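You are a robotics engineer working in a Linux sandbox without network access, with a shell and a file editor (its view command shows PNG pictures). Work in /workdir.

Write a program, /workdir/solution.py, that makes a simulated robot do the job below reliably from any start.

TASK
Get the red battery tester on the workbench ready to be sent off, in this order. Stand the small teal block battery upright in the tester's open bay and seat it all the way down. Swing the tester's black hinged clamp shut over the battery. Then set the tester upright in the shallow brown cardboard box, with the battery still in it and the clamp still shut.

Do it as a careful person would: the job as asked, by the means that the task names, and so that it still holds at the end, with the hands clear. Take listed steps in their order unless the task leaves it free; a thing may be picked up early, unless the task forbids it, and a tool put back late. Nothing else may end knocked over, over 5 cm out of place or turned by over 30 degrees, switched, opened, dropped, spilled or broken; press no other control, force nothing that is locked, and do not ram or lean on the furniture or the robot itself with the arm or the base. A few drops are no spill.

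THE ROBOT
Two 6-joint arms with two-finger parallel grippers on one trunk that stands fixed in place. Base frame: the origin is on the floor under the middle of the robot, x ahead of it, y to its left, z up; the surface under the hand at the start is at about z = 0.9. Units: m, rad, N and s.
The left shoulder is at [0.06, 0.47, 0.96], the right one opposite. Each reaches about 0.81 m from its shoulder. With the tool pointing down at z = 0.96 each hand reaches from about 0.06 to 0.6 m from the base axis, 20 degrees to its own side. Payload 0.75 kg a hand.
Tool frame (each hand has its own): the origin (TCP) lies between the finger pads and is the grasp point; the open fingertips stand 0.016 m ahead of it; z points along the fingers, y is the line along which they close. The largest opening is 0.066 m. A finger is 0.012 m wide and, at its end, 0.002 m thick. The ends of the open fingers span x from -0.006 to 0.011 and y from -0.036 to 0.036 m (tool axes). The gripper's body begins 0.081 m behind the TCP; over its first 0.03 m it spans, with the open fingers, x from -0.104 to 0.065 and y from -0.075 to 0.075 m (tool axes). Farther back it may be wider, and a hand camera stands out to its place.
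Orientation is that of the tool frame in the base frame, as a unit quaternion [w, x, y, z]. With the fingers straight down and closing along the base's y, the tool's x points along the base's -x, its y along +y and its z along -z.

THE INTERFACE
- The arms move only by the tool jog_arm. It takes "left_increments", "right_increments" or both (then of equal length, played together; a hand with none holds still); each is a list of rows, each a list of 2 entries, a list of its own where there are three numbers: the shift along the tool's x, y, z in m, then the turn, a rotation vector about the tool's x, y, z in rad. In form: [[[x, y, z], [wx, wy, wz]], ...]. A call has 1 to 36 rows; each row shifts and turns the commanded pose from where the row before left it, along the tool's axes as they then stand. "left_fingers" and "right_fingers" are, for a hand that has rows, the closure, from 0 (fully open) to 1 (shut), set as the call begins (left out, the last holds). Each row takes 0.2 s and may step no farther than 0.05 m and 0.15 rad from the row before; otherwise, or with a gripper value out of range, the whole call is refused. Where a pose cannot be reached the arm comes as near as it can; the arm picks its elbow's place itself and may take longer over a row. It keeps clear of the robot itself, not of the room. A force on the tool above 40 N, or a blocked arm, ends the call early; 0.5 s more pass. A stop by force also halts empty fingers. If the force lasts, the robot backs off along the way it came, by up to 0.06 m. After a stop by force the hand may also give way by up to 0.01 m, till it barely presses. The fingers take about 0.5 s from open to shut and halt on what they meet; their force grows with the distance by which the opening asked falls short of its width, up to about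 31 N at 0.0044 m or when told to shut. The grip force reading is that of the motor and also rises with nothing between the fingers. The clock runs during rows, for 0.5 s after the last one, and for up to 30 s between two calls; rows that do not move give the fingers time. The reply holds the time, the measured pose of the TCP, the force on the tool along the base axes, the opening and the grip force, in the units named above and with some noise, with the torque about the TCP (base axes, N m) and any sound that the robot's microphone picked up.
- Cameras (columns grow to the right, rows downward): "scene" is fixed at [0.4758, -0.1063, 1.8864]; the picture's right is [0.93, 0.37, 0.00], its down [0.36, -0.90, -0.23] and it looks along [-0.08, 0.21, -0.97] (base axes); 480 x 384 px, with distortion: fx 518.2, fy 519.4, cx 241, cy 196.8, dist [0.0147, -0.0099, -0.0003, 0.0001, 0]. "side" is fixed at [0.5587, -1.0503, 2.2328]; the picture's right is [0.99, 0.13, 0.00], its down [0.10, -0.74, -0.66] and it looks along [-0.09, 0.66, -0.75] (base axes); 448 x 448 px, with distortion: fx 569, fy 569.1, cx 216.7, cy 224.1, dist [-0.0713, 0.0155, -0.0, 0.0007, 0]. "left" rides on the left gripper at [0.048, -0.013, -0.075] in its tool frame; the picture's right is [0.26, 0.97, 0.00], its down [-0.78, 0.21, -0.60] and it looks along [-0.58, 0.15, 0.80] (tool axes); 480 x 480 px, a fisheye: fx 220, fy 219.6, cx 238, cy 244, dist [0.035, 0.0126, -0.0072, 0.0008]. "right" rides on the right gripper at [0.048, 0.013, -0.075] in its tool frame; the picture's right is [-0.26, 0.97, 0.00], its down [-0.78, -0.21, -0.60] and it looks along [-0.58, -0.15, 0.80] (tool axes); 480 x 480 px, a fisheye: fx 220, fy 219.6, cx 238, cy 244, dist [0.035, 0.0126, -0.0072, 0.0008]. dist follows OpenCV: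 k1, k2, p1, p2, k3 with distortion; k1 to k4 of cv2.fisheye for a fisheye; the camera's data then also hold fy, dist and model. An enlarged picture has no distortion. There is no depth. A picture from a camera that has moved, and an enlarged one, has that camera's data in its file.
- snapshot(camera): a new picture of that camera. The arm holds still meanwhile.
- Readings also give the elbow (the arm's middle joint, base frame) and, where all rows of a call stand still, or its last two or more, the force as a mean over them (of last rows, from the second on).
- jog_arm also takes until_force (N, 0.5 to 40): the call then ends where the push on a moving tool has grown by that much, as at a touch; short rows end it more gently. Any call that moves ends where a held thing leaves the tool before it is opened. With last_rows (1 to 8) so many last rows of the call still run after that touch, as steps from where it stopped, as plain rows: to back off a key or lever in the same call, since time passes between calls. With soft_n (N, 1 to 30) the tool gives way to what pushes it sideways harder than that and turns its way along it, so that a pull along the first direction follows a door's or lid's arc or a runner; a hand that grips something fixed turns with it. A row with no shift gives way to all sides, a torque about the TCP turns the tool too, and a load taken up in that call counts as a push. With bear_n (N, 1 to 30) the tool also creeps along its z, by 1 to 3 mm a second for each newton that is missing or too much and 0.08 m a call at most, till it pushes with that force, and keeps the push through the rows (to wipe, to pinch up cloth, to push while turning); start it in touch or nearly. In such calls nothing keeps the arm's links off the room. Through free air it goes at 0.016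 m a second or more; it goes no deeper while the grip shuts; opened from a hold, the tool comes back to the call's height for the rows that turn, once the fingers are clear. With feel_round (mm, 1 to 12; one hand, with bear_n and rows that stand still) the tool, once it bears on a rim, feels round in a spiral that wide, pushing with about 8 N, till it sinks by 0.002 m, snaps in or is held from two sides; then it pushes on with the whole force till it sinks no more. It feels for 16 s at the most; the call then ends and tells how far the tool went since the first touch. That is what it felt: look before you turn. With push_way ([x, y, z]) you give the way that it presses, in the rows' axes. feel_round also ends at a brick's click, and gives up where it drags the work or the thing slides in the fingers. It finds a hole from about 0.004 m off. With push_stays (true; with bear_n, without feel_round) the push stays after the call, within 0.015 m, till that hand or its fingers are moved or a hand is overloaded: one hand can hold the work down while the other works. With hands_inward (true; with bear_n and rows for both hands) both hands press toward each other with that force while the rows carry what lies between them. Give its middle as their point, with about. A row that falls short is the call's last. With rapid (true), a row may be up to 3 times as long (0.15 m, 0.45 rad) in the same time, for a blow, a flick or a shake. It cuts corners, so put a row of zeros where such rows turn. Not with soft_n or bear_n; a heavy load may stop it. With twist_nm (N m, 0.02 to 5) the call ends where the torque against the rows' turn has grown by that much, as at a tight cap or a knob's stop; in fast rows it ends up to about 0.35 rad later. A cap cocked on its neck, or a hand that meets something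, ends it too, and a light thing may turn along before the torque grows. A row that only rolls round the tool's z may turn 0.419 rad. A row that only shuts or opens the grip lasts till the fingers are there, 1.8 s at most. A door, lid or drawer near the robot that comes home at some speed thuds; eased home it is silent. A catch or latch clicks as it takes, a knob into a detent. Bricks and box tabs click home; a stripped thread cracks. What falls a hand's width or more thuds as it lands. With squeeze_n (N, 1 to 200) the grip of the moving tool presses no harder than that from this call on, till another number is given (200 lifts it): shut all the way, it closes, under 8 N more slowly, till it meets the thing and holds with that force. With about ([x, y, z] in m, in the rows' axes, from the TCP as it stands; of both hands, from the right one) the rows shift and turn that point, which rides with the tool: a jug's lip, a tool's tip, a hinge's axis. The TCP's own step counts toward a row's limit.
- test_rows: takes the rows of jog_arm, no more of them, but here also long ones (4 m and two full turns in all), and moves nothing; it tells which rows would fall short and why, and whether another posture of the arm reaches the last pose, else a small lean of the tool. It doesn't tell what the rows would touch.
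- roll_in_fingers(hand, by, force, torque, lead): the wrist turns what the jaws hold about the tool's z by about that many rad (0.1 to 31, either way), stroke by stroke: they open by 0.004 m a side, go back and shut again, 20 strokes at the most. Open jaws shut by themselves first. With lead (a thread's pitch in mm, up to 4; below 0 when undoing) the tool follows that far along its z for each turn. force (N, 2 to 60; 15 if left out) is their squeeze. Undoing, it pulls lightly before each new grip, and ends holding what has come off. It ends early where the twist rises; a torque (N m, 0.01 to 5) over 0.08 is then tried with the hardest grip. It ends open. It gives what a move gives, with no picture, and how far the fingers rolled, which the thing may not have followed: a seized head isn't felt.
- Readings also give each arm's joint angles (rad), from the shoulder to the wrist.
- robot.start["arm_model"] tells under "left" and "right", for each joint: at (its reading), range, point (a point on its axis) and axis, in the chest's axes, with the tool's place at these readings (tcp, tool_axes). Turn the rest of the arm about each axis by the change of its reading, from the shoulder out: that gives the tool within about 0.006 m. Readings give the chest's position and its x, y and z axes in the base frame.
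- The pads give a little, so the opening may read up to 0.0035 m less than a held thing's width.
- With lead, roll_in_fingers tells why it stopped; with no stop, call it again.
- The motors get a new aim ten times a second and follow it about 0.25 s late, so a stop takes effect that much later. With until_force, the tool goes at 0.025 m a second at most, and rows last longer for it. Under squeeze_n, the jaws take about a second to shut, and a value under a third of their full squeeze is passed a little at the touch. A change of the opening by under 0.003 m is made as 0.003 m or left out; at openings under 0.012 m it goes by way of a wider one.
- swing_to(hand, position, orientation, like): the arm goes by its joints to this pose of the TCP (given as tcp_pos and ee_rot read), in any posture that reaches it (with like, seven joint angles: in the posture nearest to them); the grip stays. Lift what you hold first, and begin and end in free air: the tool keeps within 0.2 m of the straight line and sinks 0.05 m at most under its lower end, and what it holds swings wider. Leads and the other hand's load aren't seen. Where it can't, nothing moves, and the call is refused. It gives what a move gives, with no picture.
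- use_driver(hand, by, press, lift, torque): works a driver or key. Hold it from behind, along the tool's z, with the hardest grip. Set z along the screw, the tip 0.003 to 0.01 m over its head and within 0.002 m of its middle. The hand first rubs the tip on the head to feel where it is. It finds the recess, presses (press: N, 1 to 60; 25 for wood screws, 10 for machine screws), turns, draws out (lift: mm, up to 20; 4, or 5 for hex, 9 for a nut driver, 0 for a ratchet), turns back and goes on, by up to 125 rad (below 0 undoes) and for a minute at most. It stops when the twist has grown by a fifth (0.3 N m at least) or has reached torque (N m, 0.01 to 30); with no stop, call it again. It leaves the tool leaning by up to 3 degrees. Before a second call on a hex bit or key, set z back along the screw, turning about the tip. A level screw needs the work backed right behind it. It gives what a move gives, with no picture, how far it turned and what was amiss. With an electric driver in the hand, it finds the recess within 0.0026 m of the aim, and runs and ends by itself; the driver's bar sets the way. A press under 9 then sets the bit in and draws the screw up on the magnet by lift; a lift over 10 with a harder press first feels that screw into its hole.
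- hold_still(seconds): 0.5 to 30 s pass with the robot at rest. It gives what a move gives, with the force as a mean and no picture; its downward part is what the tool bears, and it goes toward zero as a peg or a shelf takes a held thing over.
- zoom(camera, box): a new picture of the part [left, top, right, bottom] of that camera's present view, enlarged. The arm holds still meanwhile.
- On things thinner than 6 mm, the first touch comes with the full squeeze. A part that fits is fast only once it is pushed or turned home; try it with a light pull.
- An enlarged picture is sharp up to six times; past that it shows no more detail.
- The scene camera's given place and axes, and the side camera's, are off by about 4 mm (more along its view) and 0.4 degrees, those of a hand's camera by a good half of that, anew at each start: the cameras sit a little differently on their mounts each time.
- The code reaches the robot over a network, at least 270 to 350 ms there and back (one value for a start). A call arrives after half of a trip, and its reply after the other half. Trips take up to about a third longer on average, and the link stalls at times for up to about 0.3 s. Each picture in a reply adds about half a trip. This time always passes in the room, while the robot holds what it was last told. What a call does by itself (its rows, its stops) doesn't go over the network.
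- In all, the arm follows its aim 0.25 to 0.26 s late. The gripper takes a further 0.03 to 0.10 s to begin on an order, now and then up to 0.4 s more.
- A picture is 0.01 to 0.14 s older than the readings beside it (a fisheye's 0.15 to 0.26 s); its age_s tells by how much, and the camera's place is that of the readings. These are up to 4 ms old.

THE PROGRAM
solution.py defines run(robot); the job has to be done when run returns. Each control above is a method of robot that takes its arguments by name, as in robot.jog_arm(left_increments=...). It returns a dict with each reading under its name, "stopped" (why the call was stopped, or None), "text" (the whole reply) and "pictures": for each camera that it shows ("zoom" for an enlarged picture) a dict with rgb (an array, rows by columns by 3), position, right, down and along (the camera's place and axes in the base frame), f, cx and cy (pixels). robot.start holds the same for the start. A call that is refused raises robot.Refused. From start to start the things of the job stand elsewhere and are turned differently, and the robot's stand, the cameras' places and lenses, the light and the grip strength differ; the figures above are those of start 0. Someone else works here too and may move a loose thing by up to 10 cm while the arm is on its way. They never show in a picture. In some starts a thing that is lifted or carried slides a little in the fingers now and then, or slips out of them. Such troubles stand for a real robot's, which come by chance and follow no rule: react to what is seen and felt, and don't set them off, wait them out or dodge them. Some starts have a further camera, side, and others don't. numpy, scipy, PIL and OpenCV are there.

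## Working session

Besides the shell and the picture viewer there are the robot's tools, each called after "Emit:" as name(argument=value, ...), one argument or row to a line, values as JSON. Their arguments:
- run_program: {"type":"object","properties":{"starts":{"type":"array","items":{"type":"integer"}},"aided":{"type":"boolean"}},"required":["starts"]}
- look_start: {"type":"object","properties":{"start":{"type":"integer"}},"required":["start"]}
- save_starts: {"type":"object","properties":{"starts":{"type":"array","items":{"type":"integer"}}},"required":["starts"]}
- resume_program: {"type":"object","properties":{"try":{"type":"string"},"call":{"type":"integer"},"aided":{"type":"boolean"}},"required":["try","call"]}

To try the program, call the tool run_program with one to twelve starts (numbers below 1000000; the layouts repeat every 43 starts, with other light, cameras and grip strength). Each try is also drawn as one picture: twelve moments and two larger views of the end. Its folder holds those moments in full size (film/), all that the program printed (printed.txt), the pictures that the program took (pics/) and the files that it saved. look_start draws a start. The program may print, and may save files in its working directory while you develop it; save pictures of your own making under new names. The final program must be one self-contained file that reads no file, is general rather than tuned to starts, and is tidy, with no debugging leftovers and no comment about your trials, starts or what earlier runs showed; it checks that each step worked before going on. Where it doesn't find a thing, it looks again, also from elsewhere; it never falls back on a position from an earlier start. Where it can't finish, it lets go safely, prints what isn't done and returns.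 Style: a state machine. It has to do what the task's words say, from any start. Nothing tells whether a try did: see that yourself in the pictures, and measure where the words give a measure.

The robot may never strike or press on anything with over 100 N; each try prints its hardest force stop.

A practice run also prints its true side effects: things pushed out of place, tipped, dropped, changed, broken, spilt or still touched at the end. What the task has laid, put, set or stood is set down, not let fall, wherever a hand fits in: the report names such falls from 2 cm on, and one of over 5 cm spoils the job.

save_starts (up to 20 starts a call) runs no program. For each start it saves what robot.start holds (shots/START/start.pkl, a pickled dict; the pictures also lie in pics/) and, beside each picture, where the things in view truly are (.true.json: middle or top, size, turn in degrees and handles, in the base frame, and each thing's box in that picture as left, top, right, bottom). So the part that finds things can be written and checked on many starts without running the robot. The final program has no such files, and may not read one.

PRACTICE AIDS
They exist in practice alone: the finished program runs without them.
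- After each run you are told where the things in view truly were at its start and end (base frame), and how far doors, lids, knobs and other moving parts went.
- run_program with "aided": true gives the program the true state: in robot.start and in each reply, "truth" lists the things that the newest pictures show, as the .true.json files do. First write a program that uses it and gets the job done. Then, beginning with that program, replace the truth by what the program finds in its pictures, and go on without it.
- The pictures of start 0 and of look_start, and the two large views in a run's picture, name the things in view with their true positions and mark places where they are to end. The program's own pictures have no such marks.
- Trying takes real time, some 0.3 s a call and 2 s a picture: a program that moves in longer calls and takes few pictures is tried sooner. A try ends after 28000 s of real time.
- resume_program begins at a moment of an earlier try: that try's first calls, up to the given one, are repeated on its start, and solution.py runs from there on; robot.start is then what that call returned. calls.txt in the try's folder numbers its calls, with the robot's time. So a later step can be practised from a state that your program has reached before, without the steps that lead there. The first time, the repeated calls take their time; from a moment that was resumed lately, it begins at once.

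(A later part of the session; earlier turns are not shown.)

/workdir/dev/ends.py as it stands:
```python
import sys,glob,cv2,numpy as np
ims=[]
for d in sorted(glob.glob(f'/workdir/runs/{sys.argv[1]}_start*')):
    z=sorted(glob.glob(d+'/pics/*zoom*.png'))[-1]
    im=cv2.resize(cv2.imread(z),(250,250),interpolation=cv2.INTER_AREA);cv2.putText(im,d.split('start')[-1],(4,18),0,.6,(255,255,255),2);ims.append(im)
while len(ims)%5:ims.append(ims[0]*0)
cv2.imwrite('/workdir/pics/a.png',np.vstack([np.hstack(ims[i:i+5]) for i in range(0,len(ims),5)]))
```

View /workdir/pics/a.png

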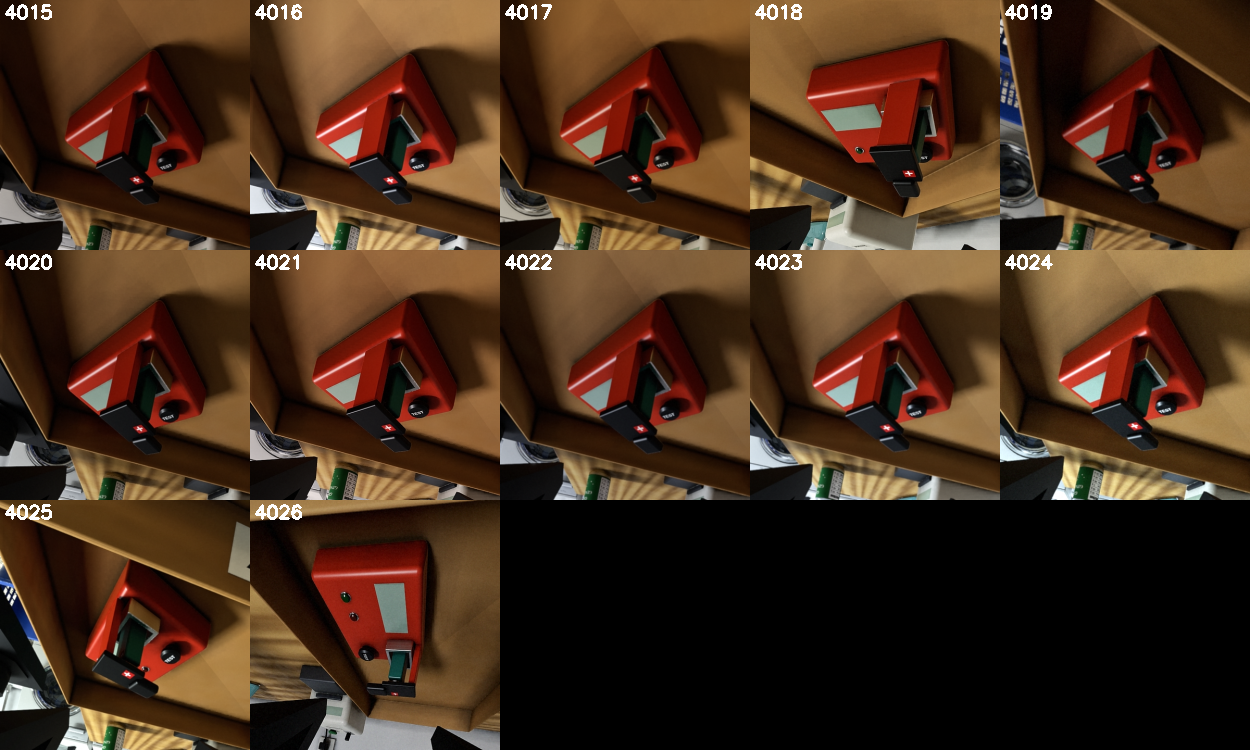

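View /workdir/runs/050_start4018/film.png

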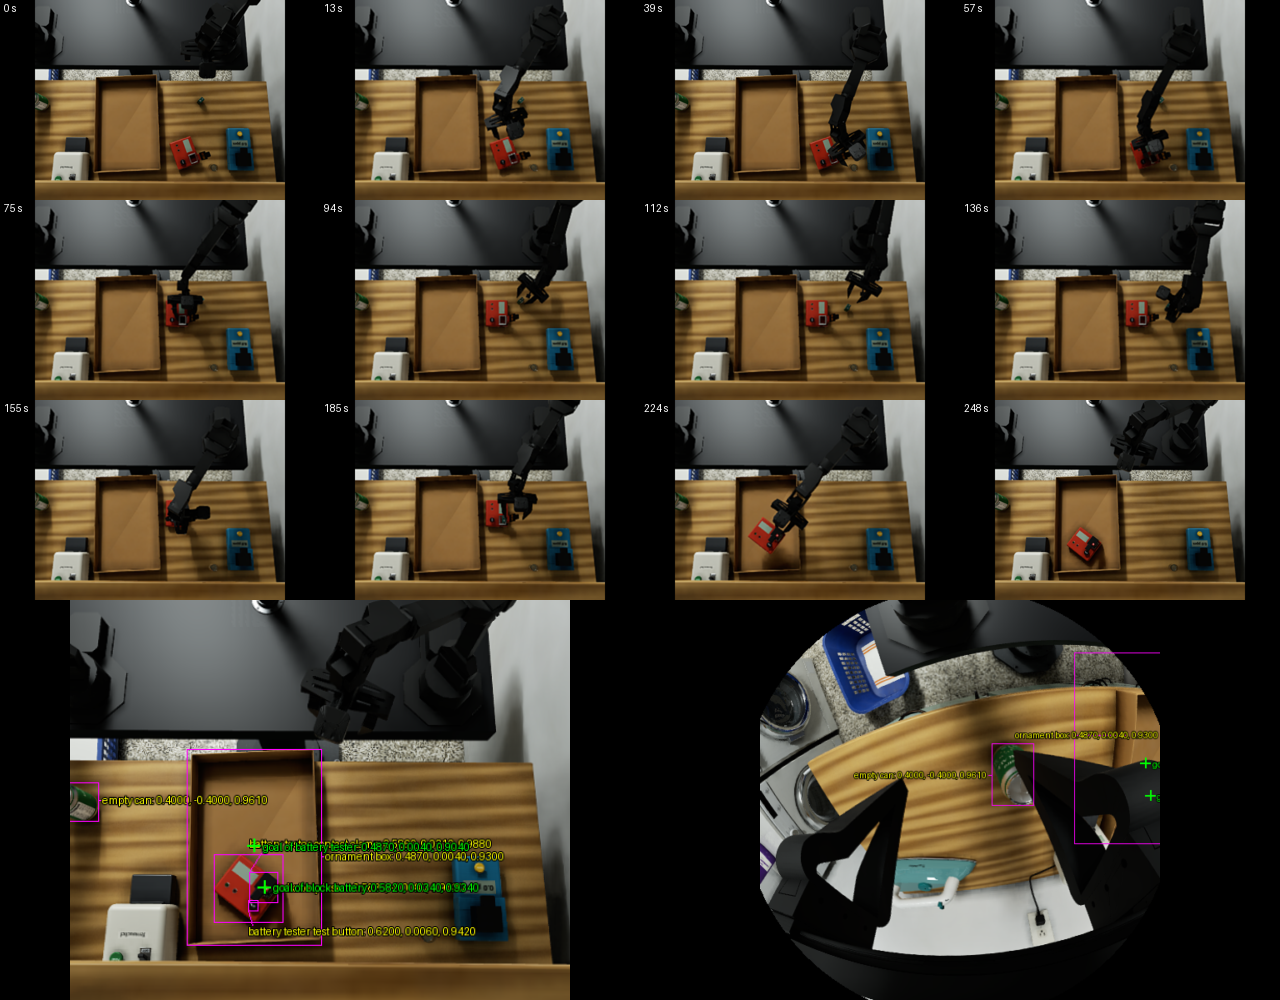

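Emit:
run_program(
  starts=[4027,4028,4029,4030,4031,4032,4033,4034,4035,4036,4037,4038],
)

```text
start 4027: the program ran to its end; ended at 230 s after 140 calls; force stops 0; side effects: none; picture: runs/051_start4027/film.png
truly, at the start (base frame, m): block battery middle [0.501, 0.135, 0.924], turned 95.0 degrees; battery tester bay top [0.65, 0.138, 0.93], turned -105.0 degrees; battery tester contact clamp middle [0.661, 0.177, 1.016], turned to 115.0 degrees (shut 0.0, open 115.0); battery tester middle [0.611, 0.123, 0.939], turned -15.0 degrees; ornament box top [0.574, -0.125, 0.904], turned -6.0 degrees; empty can middle [0.45, -0.55, 0.961], turned -90.0 degrees; pool water tester read button middle [0.587, 0.35, 0.943], slid to -0.0 (shut 0.0, open 0.004); battery tester test button middle [0.638, 0.093, 0.938], slid to -0.0 (shut 0.0, open 0.004)
truly, at the end (base frame, m): block battery middle [0.481, -0.044, 0.958], turned 77.0 degrees; battery tester bay top [0.479, -0.046, 0.934], turned -15.0 degrees; battery tester contact clamp middle [0.484, -0.048, 0.988], turned to 1.1 degrees (shut 0.0, open 115.0); battery tester middle [0.495, -0.086, 0.943], turned 75.0 degrees; ornament box top [0.574, -0.125, 0.904], turned -6.0 degrees; empty can middle [0.45, -0.55, 0.961], turned -90.0 degrees; pool water tester read button middle [0.587, 0.35, 0.943], slid to -0.0 (shut 0.0, open 0.004); battery tester test button middle [0.525, -0.059, 0.942], slid to -0.0 (shut 0.0, open 0.004)
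truly, parts that move: battery tester contact clamp turns from 0 (shut) to 115 (open) degrees: 115 at the start, 1.1 to 115 on the way, 1.1 at the end; pool water tester read button slides from 0 (shut) to 4 (open) mm: -0 at the start, -0 to -0 on the way, -0 at the end; battery tester test button slides from 0 (shut) to 4 (open) mm: -0 at the start, -0 to -0 on the way, -0 at the end; pool water tester light cap turns from 0 (shut) to 110 (open) degrees: -0 at the start, -0 to -0 on the way, -0 at the end; battery drawer slides from 0 (shut) to 400 (open) mm: 0 at the start, 0 to 0 on the way, 0 at the end; pool test drawer slides from 0 (shut) to 400 (open) mm: 0 at the start, 0 to 0 on the way, 0 at the end; bulb drawer slides from 0 (shut) to 400 (open) mm: 0 at the start, 0 to 0 on the way, 0 at the end; date label printer power switch turns from 0 (shut) to 36 (open) degrees: -0 at the start, -0 to -0 on the way, -0 at the end
Done.

start 4028: the program ran to its end; ended at 180 s after 98 calls; force stops 0; side effects: none; picture: runs/051_start4028/film.png
truly, at the start (base frame, m): block battery middle [0.532, 0.185, 0.924], turned -34.0 degrees; battery tester bay top [0.496, 0.096, 0.93], turned -95.0 degrees; battery tester contact clamp middle [0.499, 0.136, 1.016], turned to 115.0 degrees (shut 0.0, open 115.0); battery tester middle [0.46, 0.074, 0.939], turned -5.0 degrees; ornament box top [0.59, -0.15, 0.904], turned 0.0 degrees; battery tester test button middle [0.492, 0.049, 0.938], slid to -0.0 (shut 0.0, open 0.004); pool water tester read button middle [0.587, 0.35, 0.943], slid to -0.0 (shut 0.0, open 0.004); ornament box middle [0.59, -0.15, 0.93], turned 0.0 degrees; pool water tester middle [0.65, 0.35, 0.922], turned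 -90.0 degrees
truly, at the end (base frame, m): block battery middle [0.483, -0.084, 0.958], turned 60.0 degrees; battery tester bay top [0.479, -0.085, 0.934], turned -30.0 degrees; battery tester contact clamp middle [0.484, -0.087, 0.988], turned to 1.0 degrees (shut 0.0, open 115.0); battery tester middle [0.484, -0.127, 0.943], turned 60.0 degrees; ornament box top [0.59, -0.15, 0.904], turned 0.0 degrees; empty can middle [0.45, -0.55, 0.961], turned -90.0 degrees; pool water tester read button middle [0.587, 0.35, 0.943], slid to -0.0 (shut 0.0, open 0.004); battery tester test button middle [0.52, -0.108, 0.942], slid to -0.0 (shut 0.0, open 0.004)
truly, parts that move: battery tester contact clamp turns from 0 (shut) to 115 (open) degrees: 115 at the start, 1 to 115 on the way, 1 at the end; battery tester test button slides from 0 (shut) to 4 (open) mm: -0 at the start, -0 to -0 on the way, -0 at the end; pool water tester read button slides from 0 (shut) to 4 (open) mm: -0 at the start, -0 to -0 on the way, -0 at the end; battery drawer slides from 0 (shut) to 400 (open) mm: 0 at the start, 0 to 0 on the way, 0 at the end; pool water tester light cap turns from 0 (shut) to 110 (open) degrees: -0 at the start, -0 to -0 on the way, -0 at the end; pool test drawer slides from 0 (shut) to 400 (open) mm: 0 at the start, 0 to 0 on the way, 0 at the end; date label printer power switch turns from 0 (shut) to 36 (open) degrees: -0 at the start, -0 to -0 on the way, -0 at the end
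Done.

start 4029: the program ran to its end; ended at 234 s after 125 calls; force stops 0; side effects: none; picture: runs/051_start4029/film.png
truly, at the start (base frame, m): block battery middle [0.558, 0.206, 0.924], turned 36.0 degrees; battery tester bay top [0.398, 0.14, 0.93], turned -6.0 degrees; battery tester contact clamp middle [0.358, 0.144, 1.016], turned to 115.0 degrees (shut 0.0, open 115.0); battery tester middle [0.419, 0.103, 0.939], turned 84.0 degrees; ornament box top [0.5, -0.15, 0.904], turned -180.0 degrees; empty can middle [0.4, -0.55, 0.961], turned -90.0 degrees; battery tester test button middle [0.445, 0.134, 0.938], slid to -0.0 (shut 0.0, open 0.004); pool water tester read button middle [0.537, 0.35, 0.943], slid to -0.0 (shut 0.0, open 0.004); pool water tester middle [0.6, 0.35, 0.922], turned -90.0 degrees; pool water tester light cap middle [0.637, 0.35, 0.973], turned to -0.0 degrees (shut 0.0, open 110.0); date label printer middle [0.663, -0.37, 0.955], turned -90.0 degrees
truly, at the end (base frame, m): block battery middle [0.432, -0.122, 0.958], turned 51.0 degrees; battery tester bay top [0.433, -0.122, 0.934], turned -39.0 degrees; battery tester contact clamp middle [0.437, -0.125, 0.988], turned to 1.2 degrees (shut 0.0, open 115.0); battery tester middle [0.431, -0.164, 0.943], turned 51.0 degrees; ornament box top [0.5, -0.15, 0.904], turned -180.0 degrees; empty can middle [0.4, -0.55, 0.961], turned -90.0 degrees; pool water tester read button middle [0.537, 0.35, 0.943], slid to -0.0 (shut 0.0, open 0.004); pool water tester light cap middle [0.637, 0.35, 0.973], turned to -0.0 degrees (shut 0.0, open 110.0); battery tester test button middle [0.47, -0.152, 0.942], slid to -0.0 (shut 0.0, open 0.004);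 pool water tester middle [0.6, 0.35, 0.922], turned -90.0 degrees; date label printer middle [0.663, -0.37, 0.955], turned -90.0 degrees
truly, parts that move: battery tester contact clamp turns from 0 (shut) to 115 (open) degrees: 115 at the start, 1.2 to 115 on the way, 1.2 at the end; battery tester test button slides from 0 (shut) to 4 (open) mm: -0 at the start, -0 to -0 on the way, -0 at the end; pool water tester read button slides from 0 (shut) to 4 (open) mm: -0 at the start, -0 to -0 on the way, -0 at the end; pool water tester light cap turns from 0 (shut) to 110 (open) degrees: -0 at the start, -0 to -0 on the way, -0 at the end; battery drawer slides from 0 (shut) to 400 (open) mm: 0 at the start, 0 to 0 on the way, 0 at the end; bulb drawer slides from 0 (shut) to 400 (open) mm: 0 at the start, 0 to 0 on the way, 0 at the end; pool test drawer slides from 0 (shut) to 400 (open) mm: 0 at the start, 0 to 0 on the way, 0 at the end; date label printer power switch turns from 0 (shut) to 36 (open) degrees: -0 at the start, -0 to -0 on the way, -0 at the end
Done.

start 4030: the program ran to its end; ended at 196 s after 109 calls; force stops 0; side effects: none; picture: runs/051_start4030/film.png
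truly, at the start (base frame, m): block battery middle [0.48, 0.195, 0.924], turned 101.0 degrees; battery tester bay top [0.635, 0.159, 0.93], turned 119.0 degrees; battery tester contact clamp middle [0.654, 0.124, 1.016], turned to 115.0 degrees (shut 0.0, open 115.0); battery tester middle [0.652, 0.197, 0.939], turned -151.0 degrees; ornament box top [0.55, -0.05, 0.904], turned -180.0 degrees; ornament box middle [0.55, -0.05, 0.93], turned -180.0 degrees; battery tester test button middle [0.612, 0.199, 0.938], slid to -0.0 (shut 0.0, open 0.004); pool water tester read button middle [0.587, 0.45, 0.943], slid to -0.0 (shut 0.0, open 0.004)
truly, at the end (base frame, m): block battery middle [0.481, -0.028, 0.958], turned 49.0 degrees; battery tester bay top [0.481, -0.029, 0.934], turned -40.0 degrees; battery tester contact clamp middle [0.485, -0.032, 0.988], turned to 1.1 degrees (shut 0.0, open 115.0); battery tester middle [0.479, -0.071, 0.943], turned 50.0 degrees; ornament box top [0.55, -0.05, 0.904], turned -180.0 degrees; empty can middle [0.45, -0.45, 0.961], turned -90.0 degrees; battery tester test button middle [0.517, -0.059, 0.942], slid to -0.0 (shut 0.0, open 0.004); ornament box middle [0.55, -0.05, 0.93], turned -180.0 degrees; pool water tester read button middle [0.587, 0.45, 0.943], slid to -0.0 (shut 0.0, open 0.004)
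truly, parts that move: battery tester contact clamp turns from 0 (shut) to 115 (open) degrees: 115 at the start, 1.1 to 115 on the way, 1.1 at the end; battery tester test button slides from 0 (shut) to 4 (open) mm: -0 at the start, -0 to -0 on the way, -0 at the end; pool water tester read button slides from 0 (shut) to 4 (open) mm: -0 at the start, -0 to -0 on the way, -0 at the end; pool water tester light cap turns from 0 (shut) to 110 (open) degrees: -0 at the start, -0 to -0 on the way, -0 at the end; battery drawer slides from 0 (shut) to 400 (open) mm: 0 at the start, 0 to 0 on the way, 0 at the end; pool test drawer slides from 0 (shut) to 400 (open) mm: 0 at the start, 0 to 0 on the way, 0 at the end; date label printer power switch turns from 0 (shut) to 36 (open) degrees: -0 at the start, -0 to -0 on the way, -0 at the end; date label printer print button slides from 0 (shut) to 4 (open) mm: -0 at the start, -0 to -0 on the way, -0 at the end
Done.

start 4031: the program ran to its end; ended at 150 s after 83 calls; force stops 0; side effects: none; picture: runs/051_start4031/film.png
truly, at the start (base frame, m): block battery middle [0.377, 0.203, 0.924], turned 29.0 degrees; battery tester bay top [0.562, 0.187, 0.93], turned -89.0 degrees; battery tester contact clamp middle [0.561, 0.227, 1.016], turned to 115.0 degrees (shut 0.0, open 115.0); battery tester middle [0.529, 0.161, 0.939], turned 1.0 degrees; ornament box top [0.5, -0.05, 0.904], turned -180.0 degrees; empty can middle [0.4, -0.45, 0.961], turned -90.0 degrees; pool water tester read button middle [0.537, 0.45, 0.943], slid to -0.0 (shut 0.0, open 0.004); battery tester test button middle [0.564, 0.14, 0.938], slid to -0.0 (shut 0.0, open 0.004); pool water tester light cap middle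 [0.637, 0.45, 0.973], turned to -0.0 degrees (shut 0.0, open 110.0); pool water tester middle [0.6, 0.45, 0.922], turned -90.0 degrees; test vial middle [0.68, 0.33, 0.931], turned -180.0 degrees
truly, at the end (base frame, m): block battery middle [0.438, -0.069, 0.958], turned 5.0 degrees; battery tester bay top [0.437, -0.067, 0.934], turned -89.0 degrees; battery tester contact clamp middle [0.437, -0.072, 0.988], turned to 1.0 degrees (shut 0.0, open 115.0); battery tester middle [0.403, -0.093, 0.943], turned 1.0 degrees; ornament box top [0.5, -0.05, 0.904], turned -180.0 degrees; empty can middle [0.4, -0.45, 0.961], turned -90.0 degrees; battery tester test button middle [0.438, -0.114, 0.942], slid to -0.0 (shut 0.0, open 0.004); ornament box middle [0.5, -0.05, 0.93], turned -180.0 degrees; pool water tester read button middle [0.537, 0.45, 0.943], slid to -0.0 (shut 0.0, open 0.004)
truly, parts that move: battery tester contact clamp turns from 0 (shut) to 115 (open) degrees: 115 at the start, 1 to 115 on the way, 1 at the end; pool water tester read button slides from 0 (shut) to 4 (open) mm: -0 at the start, -0 to -0 on the way, -0 at the end; battery tester test button slides from 0 (shut) to 4 (open) mm: -0 at the start, -0 to -0 on the way, -0 at the end; pool water tester light cap turns from 0 (shut) to 110 (open) degrees: -0 at the start, -0 to -0 on the way, -0 at the end; battery drawer slides from 0 (shut) to 400 (open) mm: 0 at the start, 0 to 0 on the way, 0 at the end; pool test drawer slides from 0 (shut) to 400 (open) mm: 0 at the start, 0 to 0 on the way, 0 at the end; date label printer power switch turns from 0 (shut) to 36 (open) degrees: -0 at the start, -0 to -0 on the way, -0 at the end; date label printer print button slides from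 0 (shut) to 4 (open) mm: -0 at the start, -0 to -0 on the way, -0 at the end
Done.

start 4032: the program ran to its end; ended at 213 s after 118 calls; force stops 0; side effects: none; picture: runs/051_start4032/film.png
truly, at the start (base frame, m): block battery middle [0.359, 0.277, 0.924], turned 64.0 degrees; battery tester bay top [0.624, 0.229, 0.93], turned -89.0 degrees; battery tester contact clamp middle [0.624, 0.269, 1.016], turned to 115.0 degrees (shut 0.0, open 115.0); battery tester middle [0.591, 0.203, 0.939], turned 1.0 degrees; ornament box top [0.543, -0.042, 0.904], turned -11.0 degrees; empty can middle [0.4, -0.5, 0.961], turned -90.0 degrees; pool water tester read button middle [0.537, 0.4, 0.943], slid to -0.0 (shut 0.0, open 0.004); battery tester test button middle [0.625, 0.182, 0.938], slid to -0.0 (shut 0.0, open 0.004); ornament box middle [0.543, -0.042, 0.93], turned -11.0 degrees; pool water tester middle [0.6, 0.4, 0.922], turned -90.0 degrees; pool water tester light cap middle [0.637, 0.4, 0.973], turned to -0.0 degrees (shut 0.0, open 110.0)
truly, at the end (base frame, m): block battery middle [0.493, -0.005, 0.958], turned 41.0 degrees; battery tester bay top [0.49, -0.004, 0.934], turned -49.0 degrees; battery tester contact clamp middle [0.493, -0.007, 0.988], turned to 1.0 degrees (shut 0.0, open 115.0); battery tester middle [0.48, -0.045, 0.943], turned 41.0 degrees; ornament box top [0.543, -0.042, 0.904], turned -11.0 degrees; empty can middle [0.4, -0.5, 0.961], turned -90.0 degrees; pool water tester read button middle [0.537, 0.4, 0.943], slid to -0.0 (shut 0.0, open 0.004); battery tester test button middle [0.52, -0.039, 0.942], slid to -0.0 (shut 0.0, open 0.004); ornament box middle [0.543, -0.042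, 0.93], turned -11.0 degrees; pool water tester light cap middle [0.637, 0.4, 0.973], turned to -0.0 degrees (shut 0.0, open 110.0); pool water tester middle [0.6, 0.4, 0.922], turned -90.0 degrees
truly, parts that move: battery tester contact clamp turns from 0 (shut) to 115 (open) degrees: 115 at the start, 1 to 115 on the way, 1 at the end; pool water tester read button slides from 0 (shut) to 4 (open) mm: -0 at the start, -0 to -0 on the way, -0 at the end; battery tester test button slides from 0 (shut) to 4 (open) mm: -0 at the start, -0 to -0 on the way, -0 at the end; pool water tester light cap turns from 0 (shut) to 110 (open) degrees: -0 at the start, -0 to -0 on the way, -0 at the end; battery drawer slides from 0 (shut) to 400 (open) mm: 0 at the start, 0 to 0 on the way, 0 at the end; pool test drawer slides from 0 (shut) to 400 (open) mm: 0 at the start, 0 to 0 on the way, 0 at the end; date label printer power switch turns from 0 (shut) to 36 (open) degrees: -0 at the start, -0 to -0 on the way, -0 at the end
Done.

start 4033: the program ran to its end; ended at 195 s after 109 calls; force stops 0; side effects: none; picture: runs/051_start4033/film.png
truly, at the start (base frame, m): block battery middle [0.516, 0.17, 0.924], turned -166.0 degrees; battery tester bay top [0.602, 0.26, 0.93], turned 173.0 degrees; battery tester contact clamp middle [0.642, 0.256, 1.016], turned to 115.0 degrees (shut 0.0, open 115.0); battery tester middle [0.581, 0.297, 0.939], turned -97.0 degrees; ornament box top [0.492, -0.028, 0.904], turned 178.0 degrees; empty can middle [0.4, -0.45, 0.961], turned -90.0 degrees; battery tester test button middle [0.555, 0.266, 0.938], slid to -0.0 (shut 0.0, open 0.004); pool water tester read button middle [0.537, 0.45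, 0.943], slid to -0.0 (shut 0.0, open 0.004); pool water tester middle [0.6, 0.45, 0.922], turned -90.0 degrees; pool water tester light cap middle [0.637, 0.45, 0.973], turned to -0.0 degrees (shut 0.0, open 110.0); ornament box middle [0.492, -0.028, 0.93], turned 178.0 degrees; test vial middle [0.68, 0.33, 0.931], turned -180.0 degrees; battery drawer middle [0.497, 0.35, 0.742], slid to 0.0 (shut 0.0, open 0.4)
truly, at the end (base frame, m): block battery middle [0.424, -0.045, 0.958], turned -2.0 degrees; battery tester bay top [0.424, -0.046, 0.934], turned -92.0 degrees; battery tester contact clamp middle [0.424, -0.051, 0.988], turned to 1.2 degrees (shut 0.0, open 115.0); battery tester middle [0.389, -0.07, 0.943], turned -2.0 degrees; ornament box top [0.492, -0.028, 0.904], turned 178.0 degrees; empty can middle [0.4, -0.45, 0.961], turned -90.0 degrees; battery tester test button middle [0.422, -0.093, 0.942], slid to -0.0 (shut 0.0, open 0.004); ornament box middle [0.492, -0.028, 0.93], turned 178.0 degrees; pool water tester read button middle [0.537, 0.45, 0.943], slid to -0.0 (shut 0.0, open 0.004)
truly, parts that move: battery tester contact clamp turns from 0 (shut) to 115 (open) degrees: 115 at the start, 1.2 to 115 on the way, 1.2 at the end; battery tester test button slides from 0 (shut) to 4 (open) mm: -0 at the start, -0 to -0 on the way, -0 at the end; pool water tester read button slides from 0 (shut) to 4 (open) mm: -0 at the start, -0 to -0 on the way, -0 at the end; pool water tester light cap turns from 0 (shut) to 110 (open) degrees: -0 at the start, -0 to -0 on the way, -0 at the end; battery drawer slides from 0 (shut) to 400 (open) mm: 0 at the start, 0 to 0 on the way, 0 at the end; pool test drawer slides from 0 (shut) to 400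 (open) mm: 0 at the start, 0 to 0 on the way, 0 at the end; date label printer power switch turns from 0 (shut) to 36 (open) degrees: -0 at the start, -0 to -0 on the way, -0 at the end; date label printer print button slides from 0 (shut) to 4 (open) mm: -0 at the start, -0 to -0 on the way, -0 at the end
Done.

start 4034: the program ran to its end; ended at 217 s after 113 calls; force stops 0; side effects: none; picture: runs/051_start4034/film.png
truly, at the start (base frame, m): block battery middle [0.595, 0.084, 0.924], turned -138.0 degrees; battery tester bay top [0.464, 0.117, 0.93], turned -114.0 degrees; battery tester contact clamp middle [0.48, 0.154, 1.016], turned to 115.0 degrees (shut 0.0, open 115.0); battery tester middle [0.423, 0.108, 0.939], turned -24.0 degrees; ornament box top [0.55, -0.15, 0.904], turned -180.0 degrees; empty can middle [0.45, -0.55, 0.961], turned -90.0 degrees; battery tester test button middle [0.445, 0.074, 0.938], slid to -0.0 (shut 0.0, open 0.004); pool water tester read button middle [0.587, 0.35, 0.943], slid to -0.0 (shut 0.0, open 0.004)
truly, at the end (base frame, m): block battery middle [0.435, -0.084, 0.958], turned 70.0 degrees; battery tester bay top [0.436, -0.085, 0.934], turned -20.0 degrees; battery tester contact clamp middle [0.44, -0.087, 0.988], turned to 1.2 degrees (shut 0.0, open 115.0); battery tester middle [0.448, -0.125, 0.943], turned 70.0 degrees; ornament box top [0.55, -0.15, 0.904], turned 180.0 degrees; empty can middle [0.45, -0.55, 0.961], turned -90.0 degrees; pool water tester read button middle [0.587, 0.35, 0.943], slid to -0.0 (shut 0.0, open 0.004); battery tester test button middle [0.48, -0.101, 0.942], slid to -0.0 (shut 0.0, open 0.004)
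truly, parts that move: battery tester contact clamp turns from 0 (shut) to 115 (open) degrees: 115 at the start, 1.2 to 115 on the way, 1.2 at the end; battery tester test button slides from 0 (shut) to 4 (open) mm: -0 at the start, -0 to -0 on the way, -0 at the end; pool water tester read button slides from 0 (shut) to 4 (open) mm: -0 at the start, -0 to -0 on the way, -0 at the end; battery drawer slides from 0 (shut) to 400 (open) mm: 0 at the start, 0 to 0 on the way, 0 at the end; pool water tester light cap turns from 0 (shut) to 110 (open) degrees: -0 at the start, -0 to -0 on the way, -0 at the end; pool test drawer slides from 0 (shut) to 400 (open) mm: 0 at the start, 0 to 0 on the way, 0 at the end
Done.

start 4035: the program ran to its end; ended at 233 s after 132 calls; force stops 0; side effects: none; picture: runs/051_start4035/film.png
truly, at the start (base frame, m): block battery middle [0.414, 0.372, 0.924], turned 149.0 degrees; battery tester bay top [0.369, 0.114, 0.93], turned 98.0 degrees; battery tester contact clamp middle [0.375, 0.075, 1.016], turned to 115.0 degrees (shut 0.0, open 115.0); battery tester middle [0.399, 0.144, 0.939], turned -172.0 degrees; ornament box top [0.468, -0.081, 0.904], turned 180.0 degrees; empty can middle [0.4, -0.5, 0.961], turned -90.0 degrees; battery tester test button middle [0.362, 0.161, 0.938], slid to -0.0 (shut 0.0, open 0.004); pool water tester read button middle [0.537, 0.4, 0.943], slid to -0.0 (shut 0.0, open 0.004); pool water tester light cap middle [0.637, 0.4, 0.973], turned to -0.0 degrees (shut 0.0, open 110.0); pool water tester middle [0.6, 0.4, 0.922], turned -90.0 degrees; test vial middle [0.68, 0.28, 0.931], turned -180.0 degrees
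truly, at the end (base frame, m): block battery middle [0.396, -0.103, 0.958], turned -1.0 degrees; battery tester bay top [0.398, -0.105, 0.934], turned -90.0 degrees; battery tester contact clamp middle [0.398, -0.11, 0.988], turned to 1.2 degrees (shut 0.0, open 115.0); battery tester middle [0.364, -0.13, 0.943], turned 0.0 degrees; ornament box top [0.468, -0.081, 0.904], turned 180.0 degrees; empty can middle [0.4, -0.5, 0.961], turned -90.0 degrees; pool water tester read button middle [0.537, 0.4, 0.943], slid to -0.0 (shut 0.0, open 0.004); battery tester test button middle [0.398, -0.152, 0.942], slid to -0.0 (shut 0.0, open 0.004); ornament box middle [0.468, -0.081, 0.93], turned 180.0 degrees; pool water tester light cap middle [0.637, 0.4, 0.973], turned to -0.0 degrees (shut 0.0, open 110.0); pool water tester middle [0.6, 0.4, 0.922], turned -90.0 degrees
truly, parts that move: battery tester contact clamp turns from 0 (shut) to 115 (open) degrees: 115 at the start, 1.2 to 115 on the way, 1.2 at the end; battery tester test button slides from 0 (shut) to 4 (open) mm: -0 at the start, -0 to -0 on the way, -0 at the end; pool water tester read button slides from 0 (shut) to 4 (open) mm: -0 at the start, -0 to -0 on the way, -0 at the end; pool water tester light cap turns from 0 (shut) to 110 (open) degrees: -0 at the start, -0 to -0 on the way, -0 at the end; battery drawer slides from 0 (shut) to 400 (open) mm: 0 at the start, 0 to 0 on the way, 0 at the end; pool test drawer slides from 0 (shut) to 400 (open) mm: 0 at the start, 0 to 0 on the way, 0 at the end; date label printer power switch turns from 0 (shut) to 36 (open) degrees: -0 at the start, -0 to -0 on the way, -0 at the end; date label printer print button slides from 0 (shut) to 4 (open) mm: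 -0 at the start, -0 to -0 on the way, -0 at the end
Done.

start 4036: the program ran to its end; ended at 210 s after 118 calls; force stops 0; side effects: none; picture: runs/051_start4036/film.png
truly, at the start (base frame, m): block battery middle [0.386, 0.363, 0.924], turned -38.0 degrees; battery tester bay top [0.535, 0.09, 0.93], turned 111.0 degrees; battery tester contact clamp middle [0.549, 0.052, 1.016], turned to 115.0 degrees (shut 0.0, open 115.0); battery tester middle [0.558, 0.125, 0.939], turned -159.0 degrees; ornament box top [0.5, -0.1, 0.904], turned -180.0 degrees; empty can middle [0.4, -0.5, 0.961], turned -90.0 degrees; battery tester test button middle [0.518, 0.134, 0.938], slid to -0.0 (shut 0.0, open 0.004); pool water tester read button middle [0.537, 0.4, 0.943], slid to -0.0 (shut 0.0, open 0.004); pool water tester middle [0.6, 0.4, 0.922], turned -90.0 degrees; pool water tester light cap middle [0.637, 0.4, 0.973], turned to -0.0 degrees (shut 0.0, open 110.0); ornament box middle [0.5, -0.1, 0.93], turned -180.0 degrees
truly, at the end (base frame, m): block battery middle [0.432, -0.076, 0.958], turned 50.0 degrees; battery tester bay top [0.434, -0.077, 0.934], turned -39.0 degrees; battery tester contact clamp middle [0.438, -0.08, 0.988], turned to 1.2 degrees (shut 0.0, open 115.0); battery tester middle [0.432, -0.119, 0.943], turned 51.0 degrees; ornament box top [0.5, -0.1, 0.904], turned -180.0 degrees; empty can middle [0.4, -0.5, 0.961], turned -90.0 degrees; pool water tester read button middle [0.537, 0.4, 0.943], slid to -0.0 (shut 0.0, open 0.004); battery tester test button middle [0.471, -0.107, 0.942], slid to -0.0 (shut 0.0, open 0.004); pool water tester light cap middle [0.637, 0.4, 0.973], turned to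 -0.0 degrees (shut 0.0, open 110.0); ornament box middle [0.5, -0.1, 0.93], turned -180.0 degrees; pool water tester middle [0.6, 0.4, 0.922], turned -90.0 degrees
truly, parts that move: battery tester contact clamp turns from 0 (shut) to 115 (open) degrees: 115 at the start, 1.2 to 115 on the way, 1.2 at the end; battery tester test button slides from 0 (shut) to 4 (open) mm: -0 at the start, -0 to -0 on the way, -0 at the end; pool water tester read button slides from 0 (shut) to 4 (open) mm: -0 at the start, -0 to -0 on the way, -0 at the end; pool water tester light cap turns from 0 (shut) to 110 (open) degrees: -0 at the start, -0 to -0 on the way, -0 at the end; battery drawer slides from 0 (shut) to 400 (open) mm: 0 at the start, 0 to 0 on the way, 0 at the end; pool test drawer slides from 0 (shut) to 400 (open) mm: 0 at the start, 0 to 0 on the way, 0 at the end; date label printer power switch turns from 0 (shut) to 36 (open) degrees: -0 at the start, -0 to -0 on the way, -0 at the end; date label printer print button slides from 0 (shut) to 4 (open) mm: -0 at the start, -0 to -0 on the way, -0 at the end
Done.

start 4037: the program ran to its end; ended at 193 s after 111 calls; force stops 0; side effects: none; picture: runs/051_start4037/film.png
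truly, at the start (base frame, m): block battery middle [0.391, 0.236, 0.924], turned 104.0 degrees; battery tester bay top [0.536, 0.057, 0.93], turned 126.0 degrees; battery tester contact clamp middle [0.56, 0.024, 1.016], turned to 115.0 degrees (shut 0.0, open 115.0); battery tester middle [0.549, 0.097, 0.939], turned -144.0 degrees; ornament box top [0.55, -0.15, 0.904], turned 180.0 degrees; battery tester test button middle [0.509, 0.094, 0.938], slid to -0.0 (shut 0.0, open 0.004); ornament box middle [0.55, -0.15, 0.93], turned 180.0 degrees; pool water tester read button middle [0.587, 0.35, 0.943], slid to -0.0 (shut 0.0, open 0.004)
truly, at the end (base frame, m): block battery middle [0.438, -0.084, 0.958], turned 70.0 degrees; battery tester bay top [0.439, -0.085, 0.934], turned -20.0 degrees; battery tester contact clamp middle [0.443, -0.086, 0.988], turned to 1.1 degrees (shut 0.0, open 115.0); battery tester middle [0.451, -0.125, 0.943], turned 70.0 degrees; ornament box top [0.55, -0.15, 0.904], turned 180.0 degrees; empty can middle [0.45, -0.55, 0.961], turned -90.0 degrees; pool water tester read button middle [0.587, 0.35, 0.943], slid to -0.0 (shut 0.0, open 0.004); battery tester test button middle [0.483, -0.1, 0.942], slid to -0.0 (shut 0.0, open 0.004)
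truly, parts that move: battery tester contact clamp turns from 0 (shut) to 115 (open) degrees: 115 at the start, 1.1 to 115 on the way, 1.1 at the end; battery tester test button slides from 0 (shut) to 4 (open) mm: -0 at the start, -0 to -0 on the way, -0 at the end; pool water tester read button slides from 0 (shut) to 4 (open) mm: -0 at the start, -0 to -0 on the way, -0 at the end; pool water tester light cap turns from 0 (shut) to 110 (open) degrees: -0 at the start, -0 to -0 on the way, -0 at the end; battery drawer slides from 0 (shut) to 400 (open) mm: 0 at the start, 0 to 0 on the way, 0 at the end; pool test drawer slides from 0 (shut) to 400 (open) mm: 0 at the start, 0 to 0 on the way, 0 at the end; date label printer power switch turns from 0 (shut) to 36 (open) degrees: -0 at the start, -0 to -0 on the way, -0 at the end
Done.

start 4038: the program ran to its end; ended at 342 s after 190 calls; force stops 0; side effects: none; picture: runs/051_start4038/film.png
truly, at the start (base frame, m): block battery middle [0.548, 0.267, 0.924], turned 45.0 degrees; battery tester bay top [0.59, 0.104, 0.93], turned -140.0 degrees; battery tester contact clamp middle [0.621, 0.13, 1.016], turned to 115.0 degrees (shut 0.0, open 115.0); battery tester middle [0.549, 0.114, 0.939], turned -50.0 degrees; ornament box top [0.529, -0.136, 0.904], turned -3.0 degrees; ornament box middle [0.529, -0.136, 0.93], turned -3.0 degrees; battery tester test button middle [0.554, 0.074, 0.938], slid to -0.0 (shut 0.0, open 0.004); pool water tester read button middle [0.587, 0.35, 0.943], slid to -0.0 (shut 0.0, open 0.004); pool water tester middle [0.65, 0.35, 0.922], turned -90.0 degrees; pool water tester light cap middle [0.687, 0.35, 0.973], turned to -0.0 degrees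 (shut 0.0, open 110.0)
truly, at the end (base frame, m): block battery middle [0.464, -0.108, 0.958], turned 46.0 degrees; battery tester bay top [0.464, -0.109, 0.934], turned -44.0 degrees; battery tester contact clamp middle [0.468, -0.113, 0.988], turned to 1.2 degrees (shut 0.0, open 115.0); battery tester middle [0.459, -0.151, 0.943], turned 46.0 degrees; ornament box top [0.529, -0.136, 0.904], turned -3.0 degrees; empty can middle [0.45, -0.55, 0.961], turned -90.0 degrees; pool water tester read button middle [0.587, 0.35, 0.943], slid to -0.0 (shut 0.0, open 0.004); battery tester test button middle [0.498, -0.142, 0.942], slid to -0.0 (shut 0.0, open 0.004)
truly, parts that move: battery tester contact clamp turns from 0 (shut) to 115 (open) degrees: 115 at the start, 1.2 to 115 on the way, 1.2 at the end; battery tester test button slides from 0 (shut) to 4 (open) mm: -0 at the start, -0 to -0 on the way, -0 at the end; pool water tester read button slides from 0 (shut) to 4 (open) mm: -0 at the start, -0 to -0 on the way, -0 at the end; pool water tester light cap turns from 0 (shut) to 110 (open) degrees: -0 at the start, -0 to -0 on the way, -0 at the end; battery drawer slides from 0 (shut) to 400 (open) mm: 0 at the start, 0 to 0 on the way, 0 at the end; pool test drawer slides from 0 (shut) to 400 (open) mm: 0 at the start, 0 to 0 on the way, 0 at the end; bulb drawer slides from 0 (shut) to 400 (open) mm: 0 at the start, 0 to 0 on the way, 0 at the end; date label printer power switch turns from 0 (shut) to 36 (open) degrees: -0 at the start, -0 to -0 on the way, -0 at the end
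SEAT_BATTERY: the arm stopped short (stopped in row 6 (left hand): the held thing left the tool; the commanded pose is now the measured one)
Done.
```

```bash
cd /workdir; python3 dev/ends.py 051; md5sum solution.py dev/final_v3.py; cat runs/050_*/printed.txt runs/051_*/printed.txt | sort | uniq -c; python3 - <<'E'
import cv2,glob,numpy as np
d='/workdir/runs/051_start4038/pics/'
zs=sorted(glob.glob(d+'*zoom.png'))
ims=[]
for z in zs[9:33]:
    im=cv2.resize(cv2.imread(z),(200,200),interpolation=cv2.INTER_AREA);cv2.putText(im,z.split('/')[-1][:3],(4,18),0,.6,(255,255,255),2);ims.append(im)
while len(ims)%6:ims.append(ims[0]*0)
cv2.imwrite('/workdir/pics/b.png',np.vstack([np.hstack(ims[i:i+6]) for i in range(0,len(ims),6)]))
E
```

```text
f6a098be5de39d65ad5e74479c2bc519  solution.py
f6a098be5de39d65ad5e74479c2bc519  dev/final_v3.py
     24 Done.
      1 SEAT_BATTERY: the arm stopped short (stopped in row 6 (left hand): the held thing left the tool; the commanded pose is now the measured one)
```

View /workdir/pics/a.png

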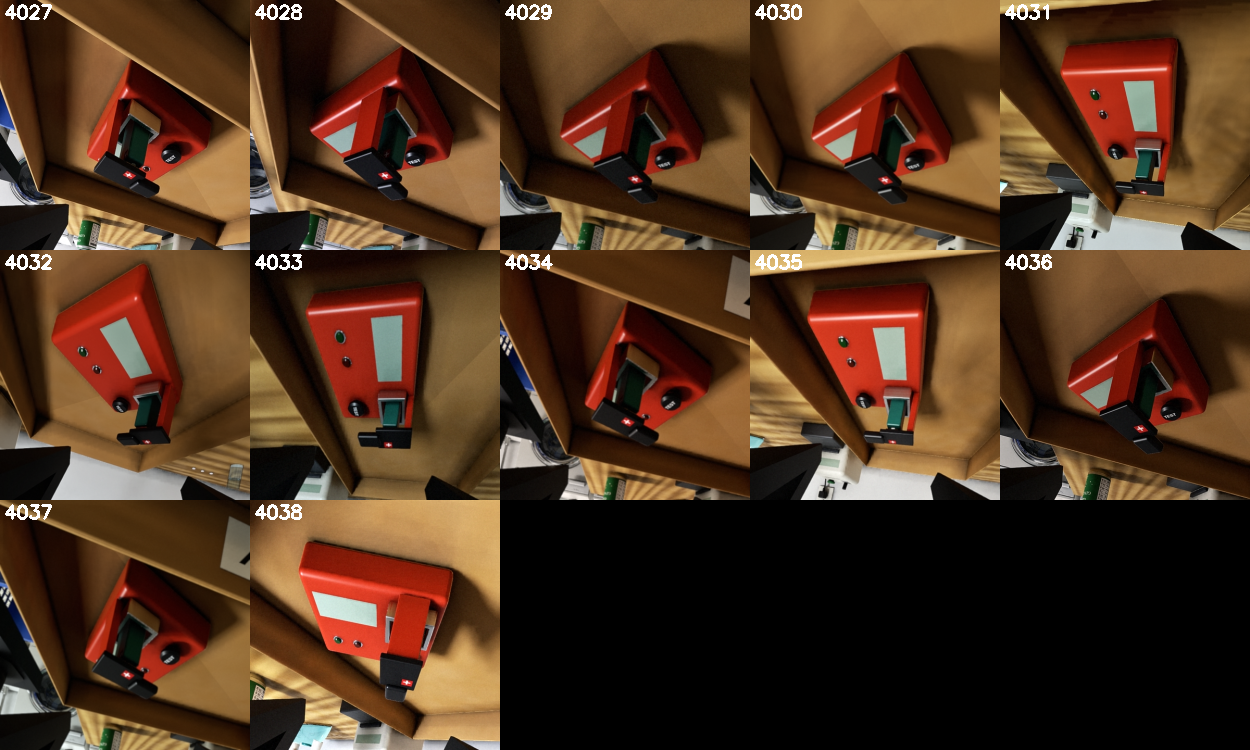

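View /workdir/pics/b.png

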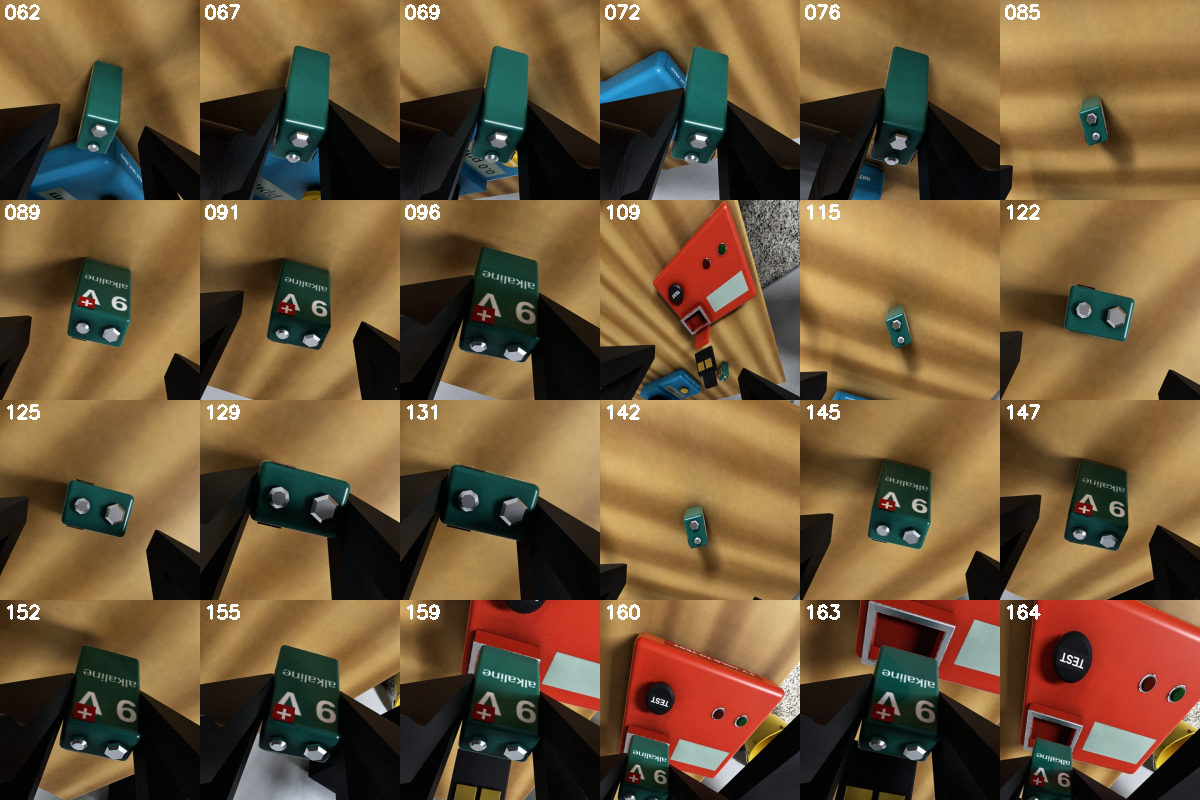

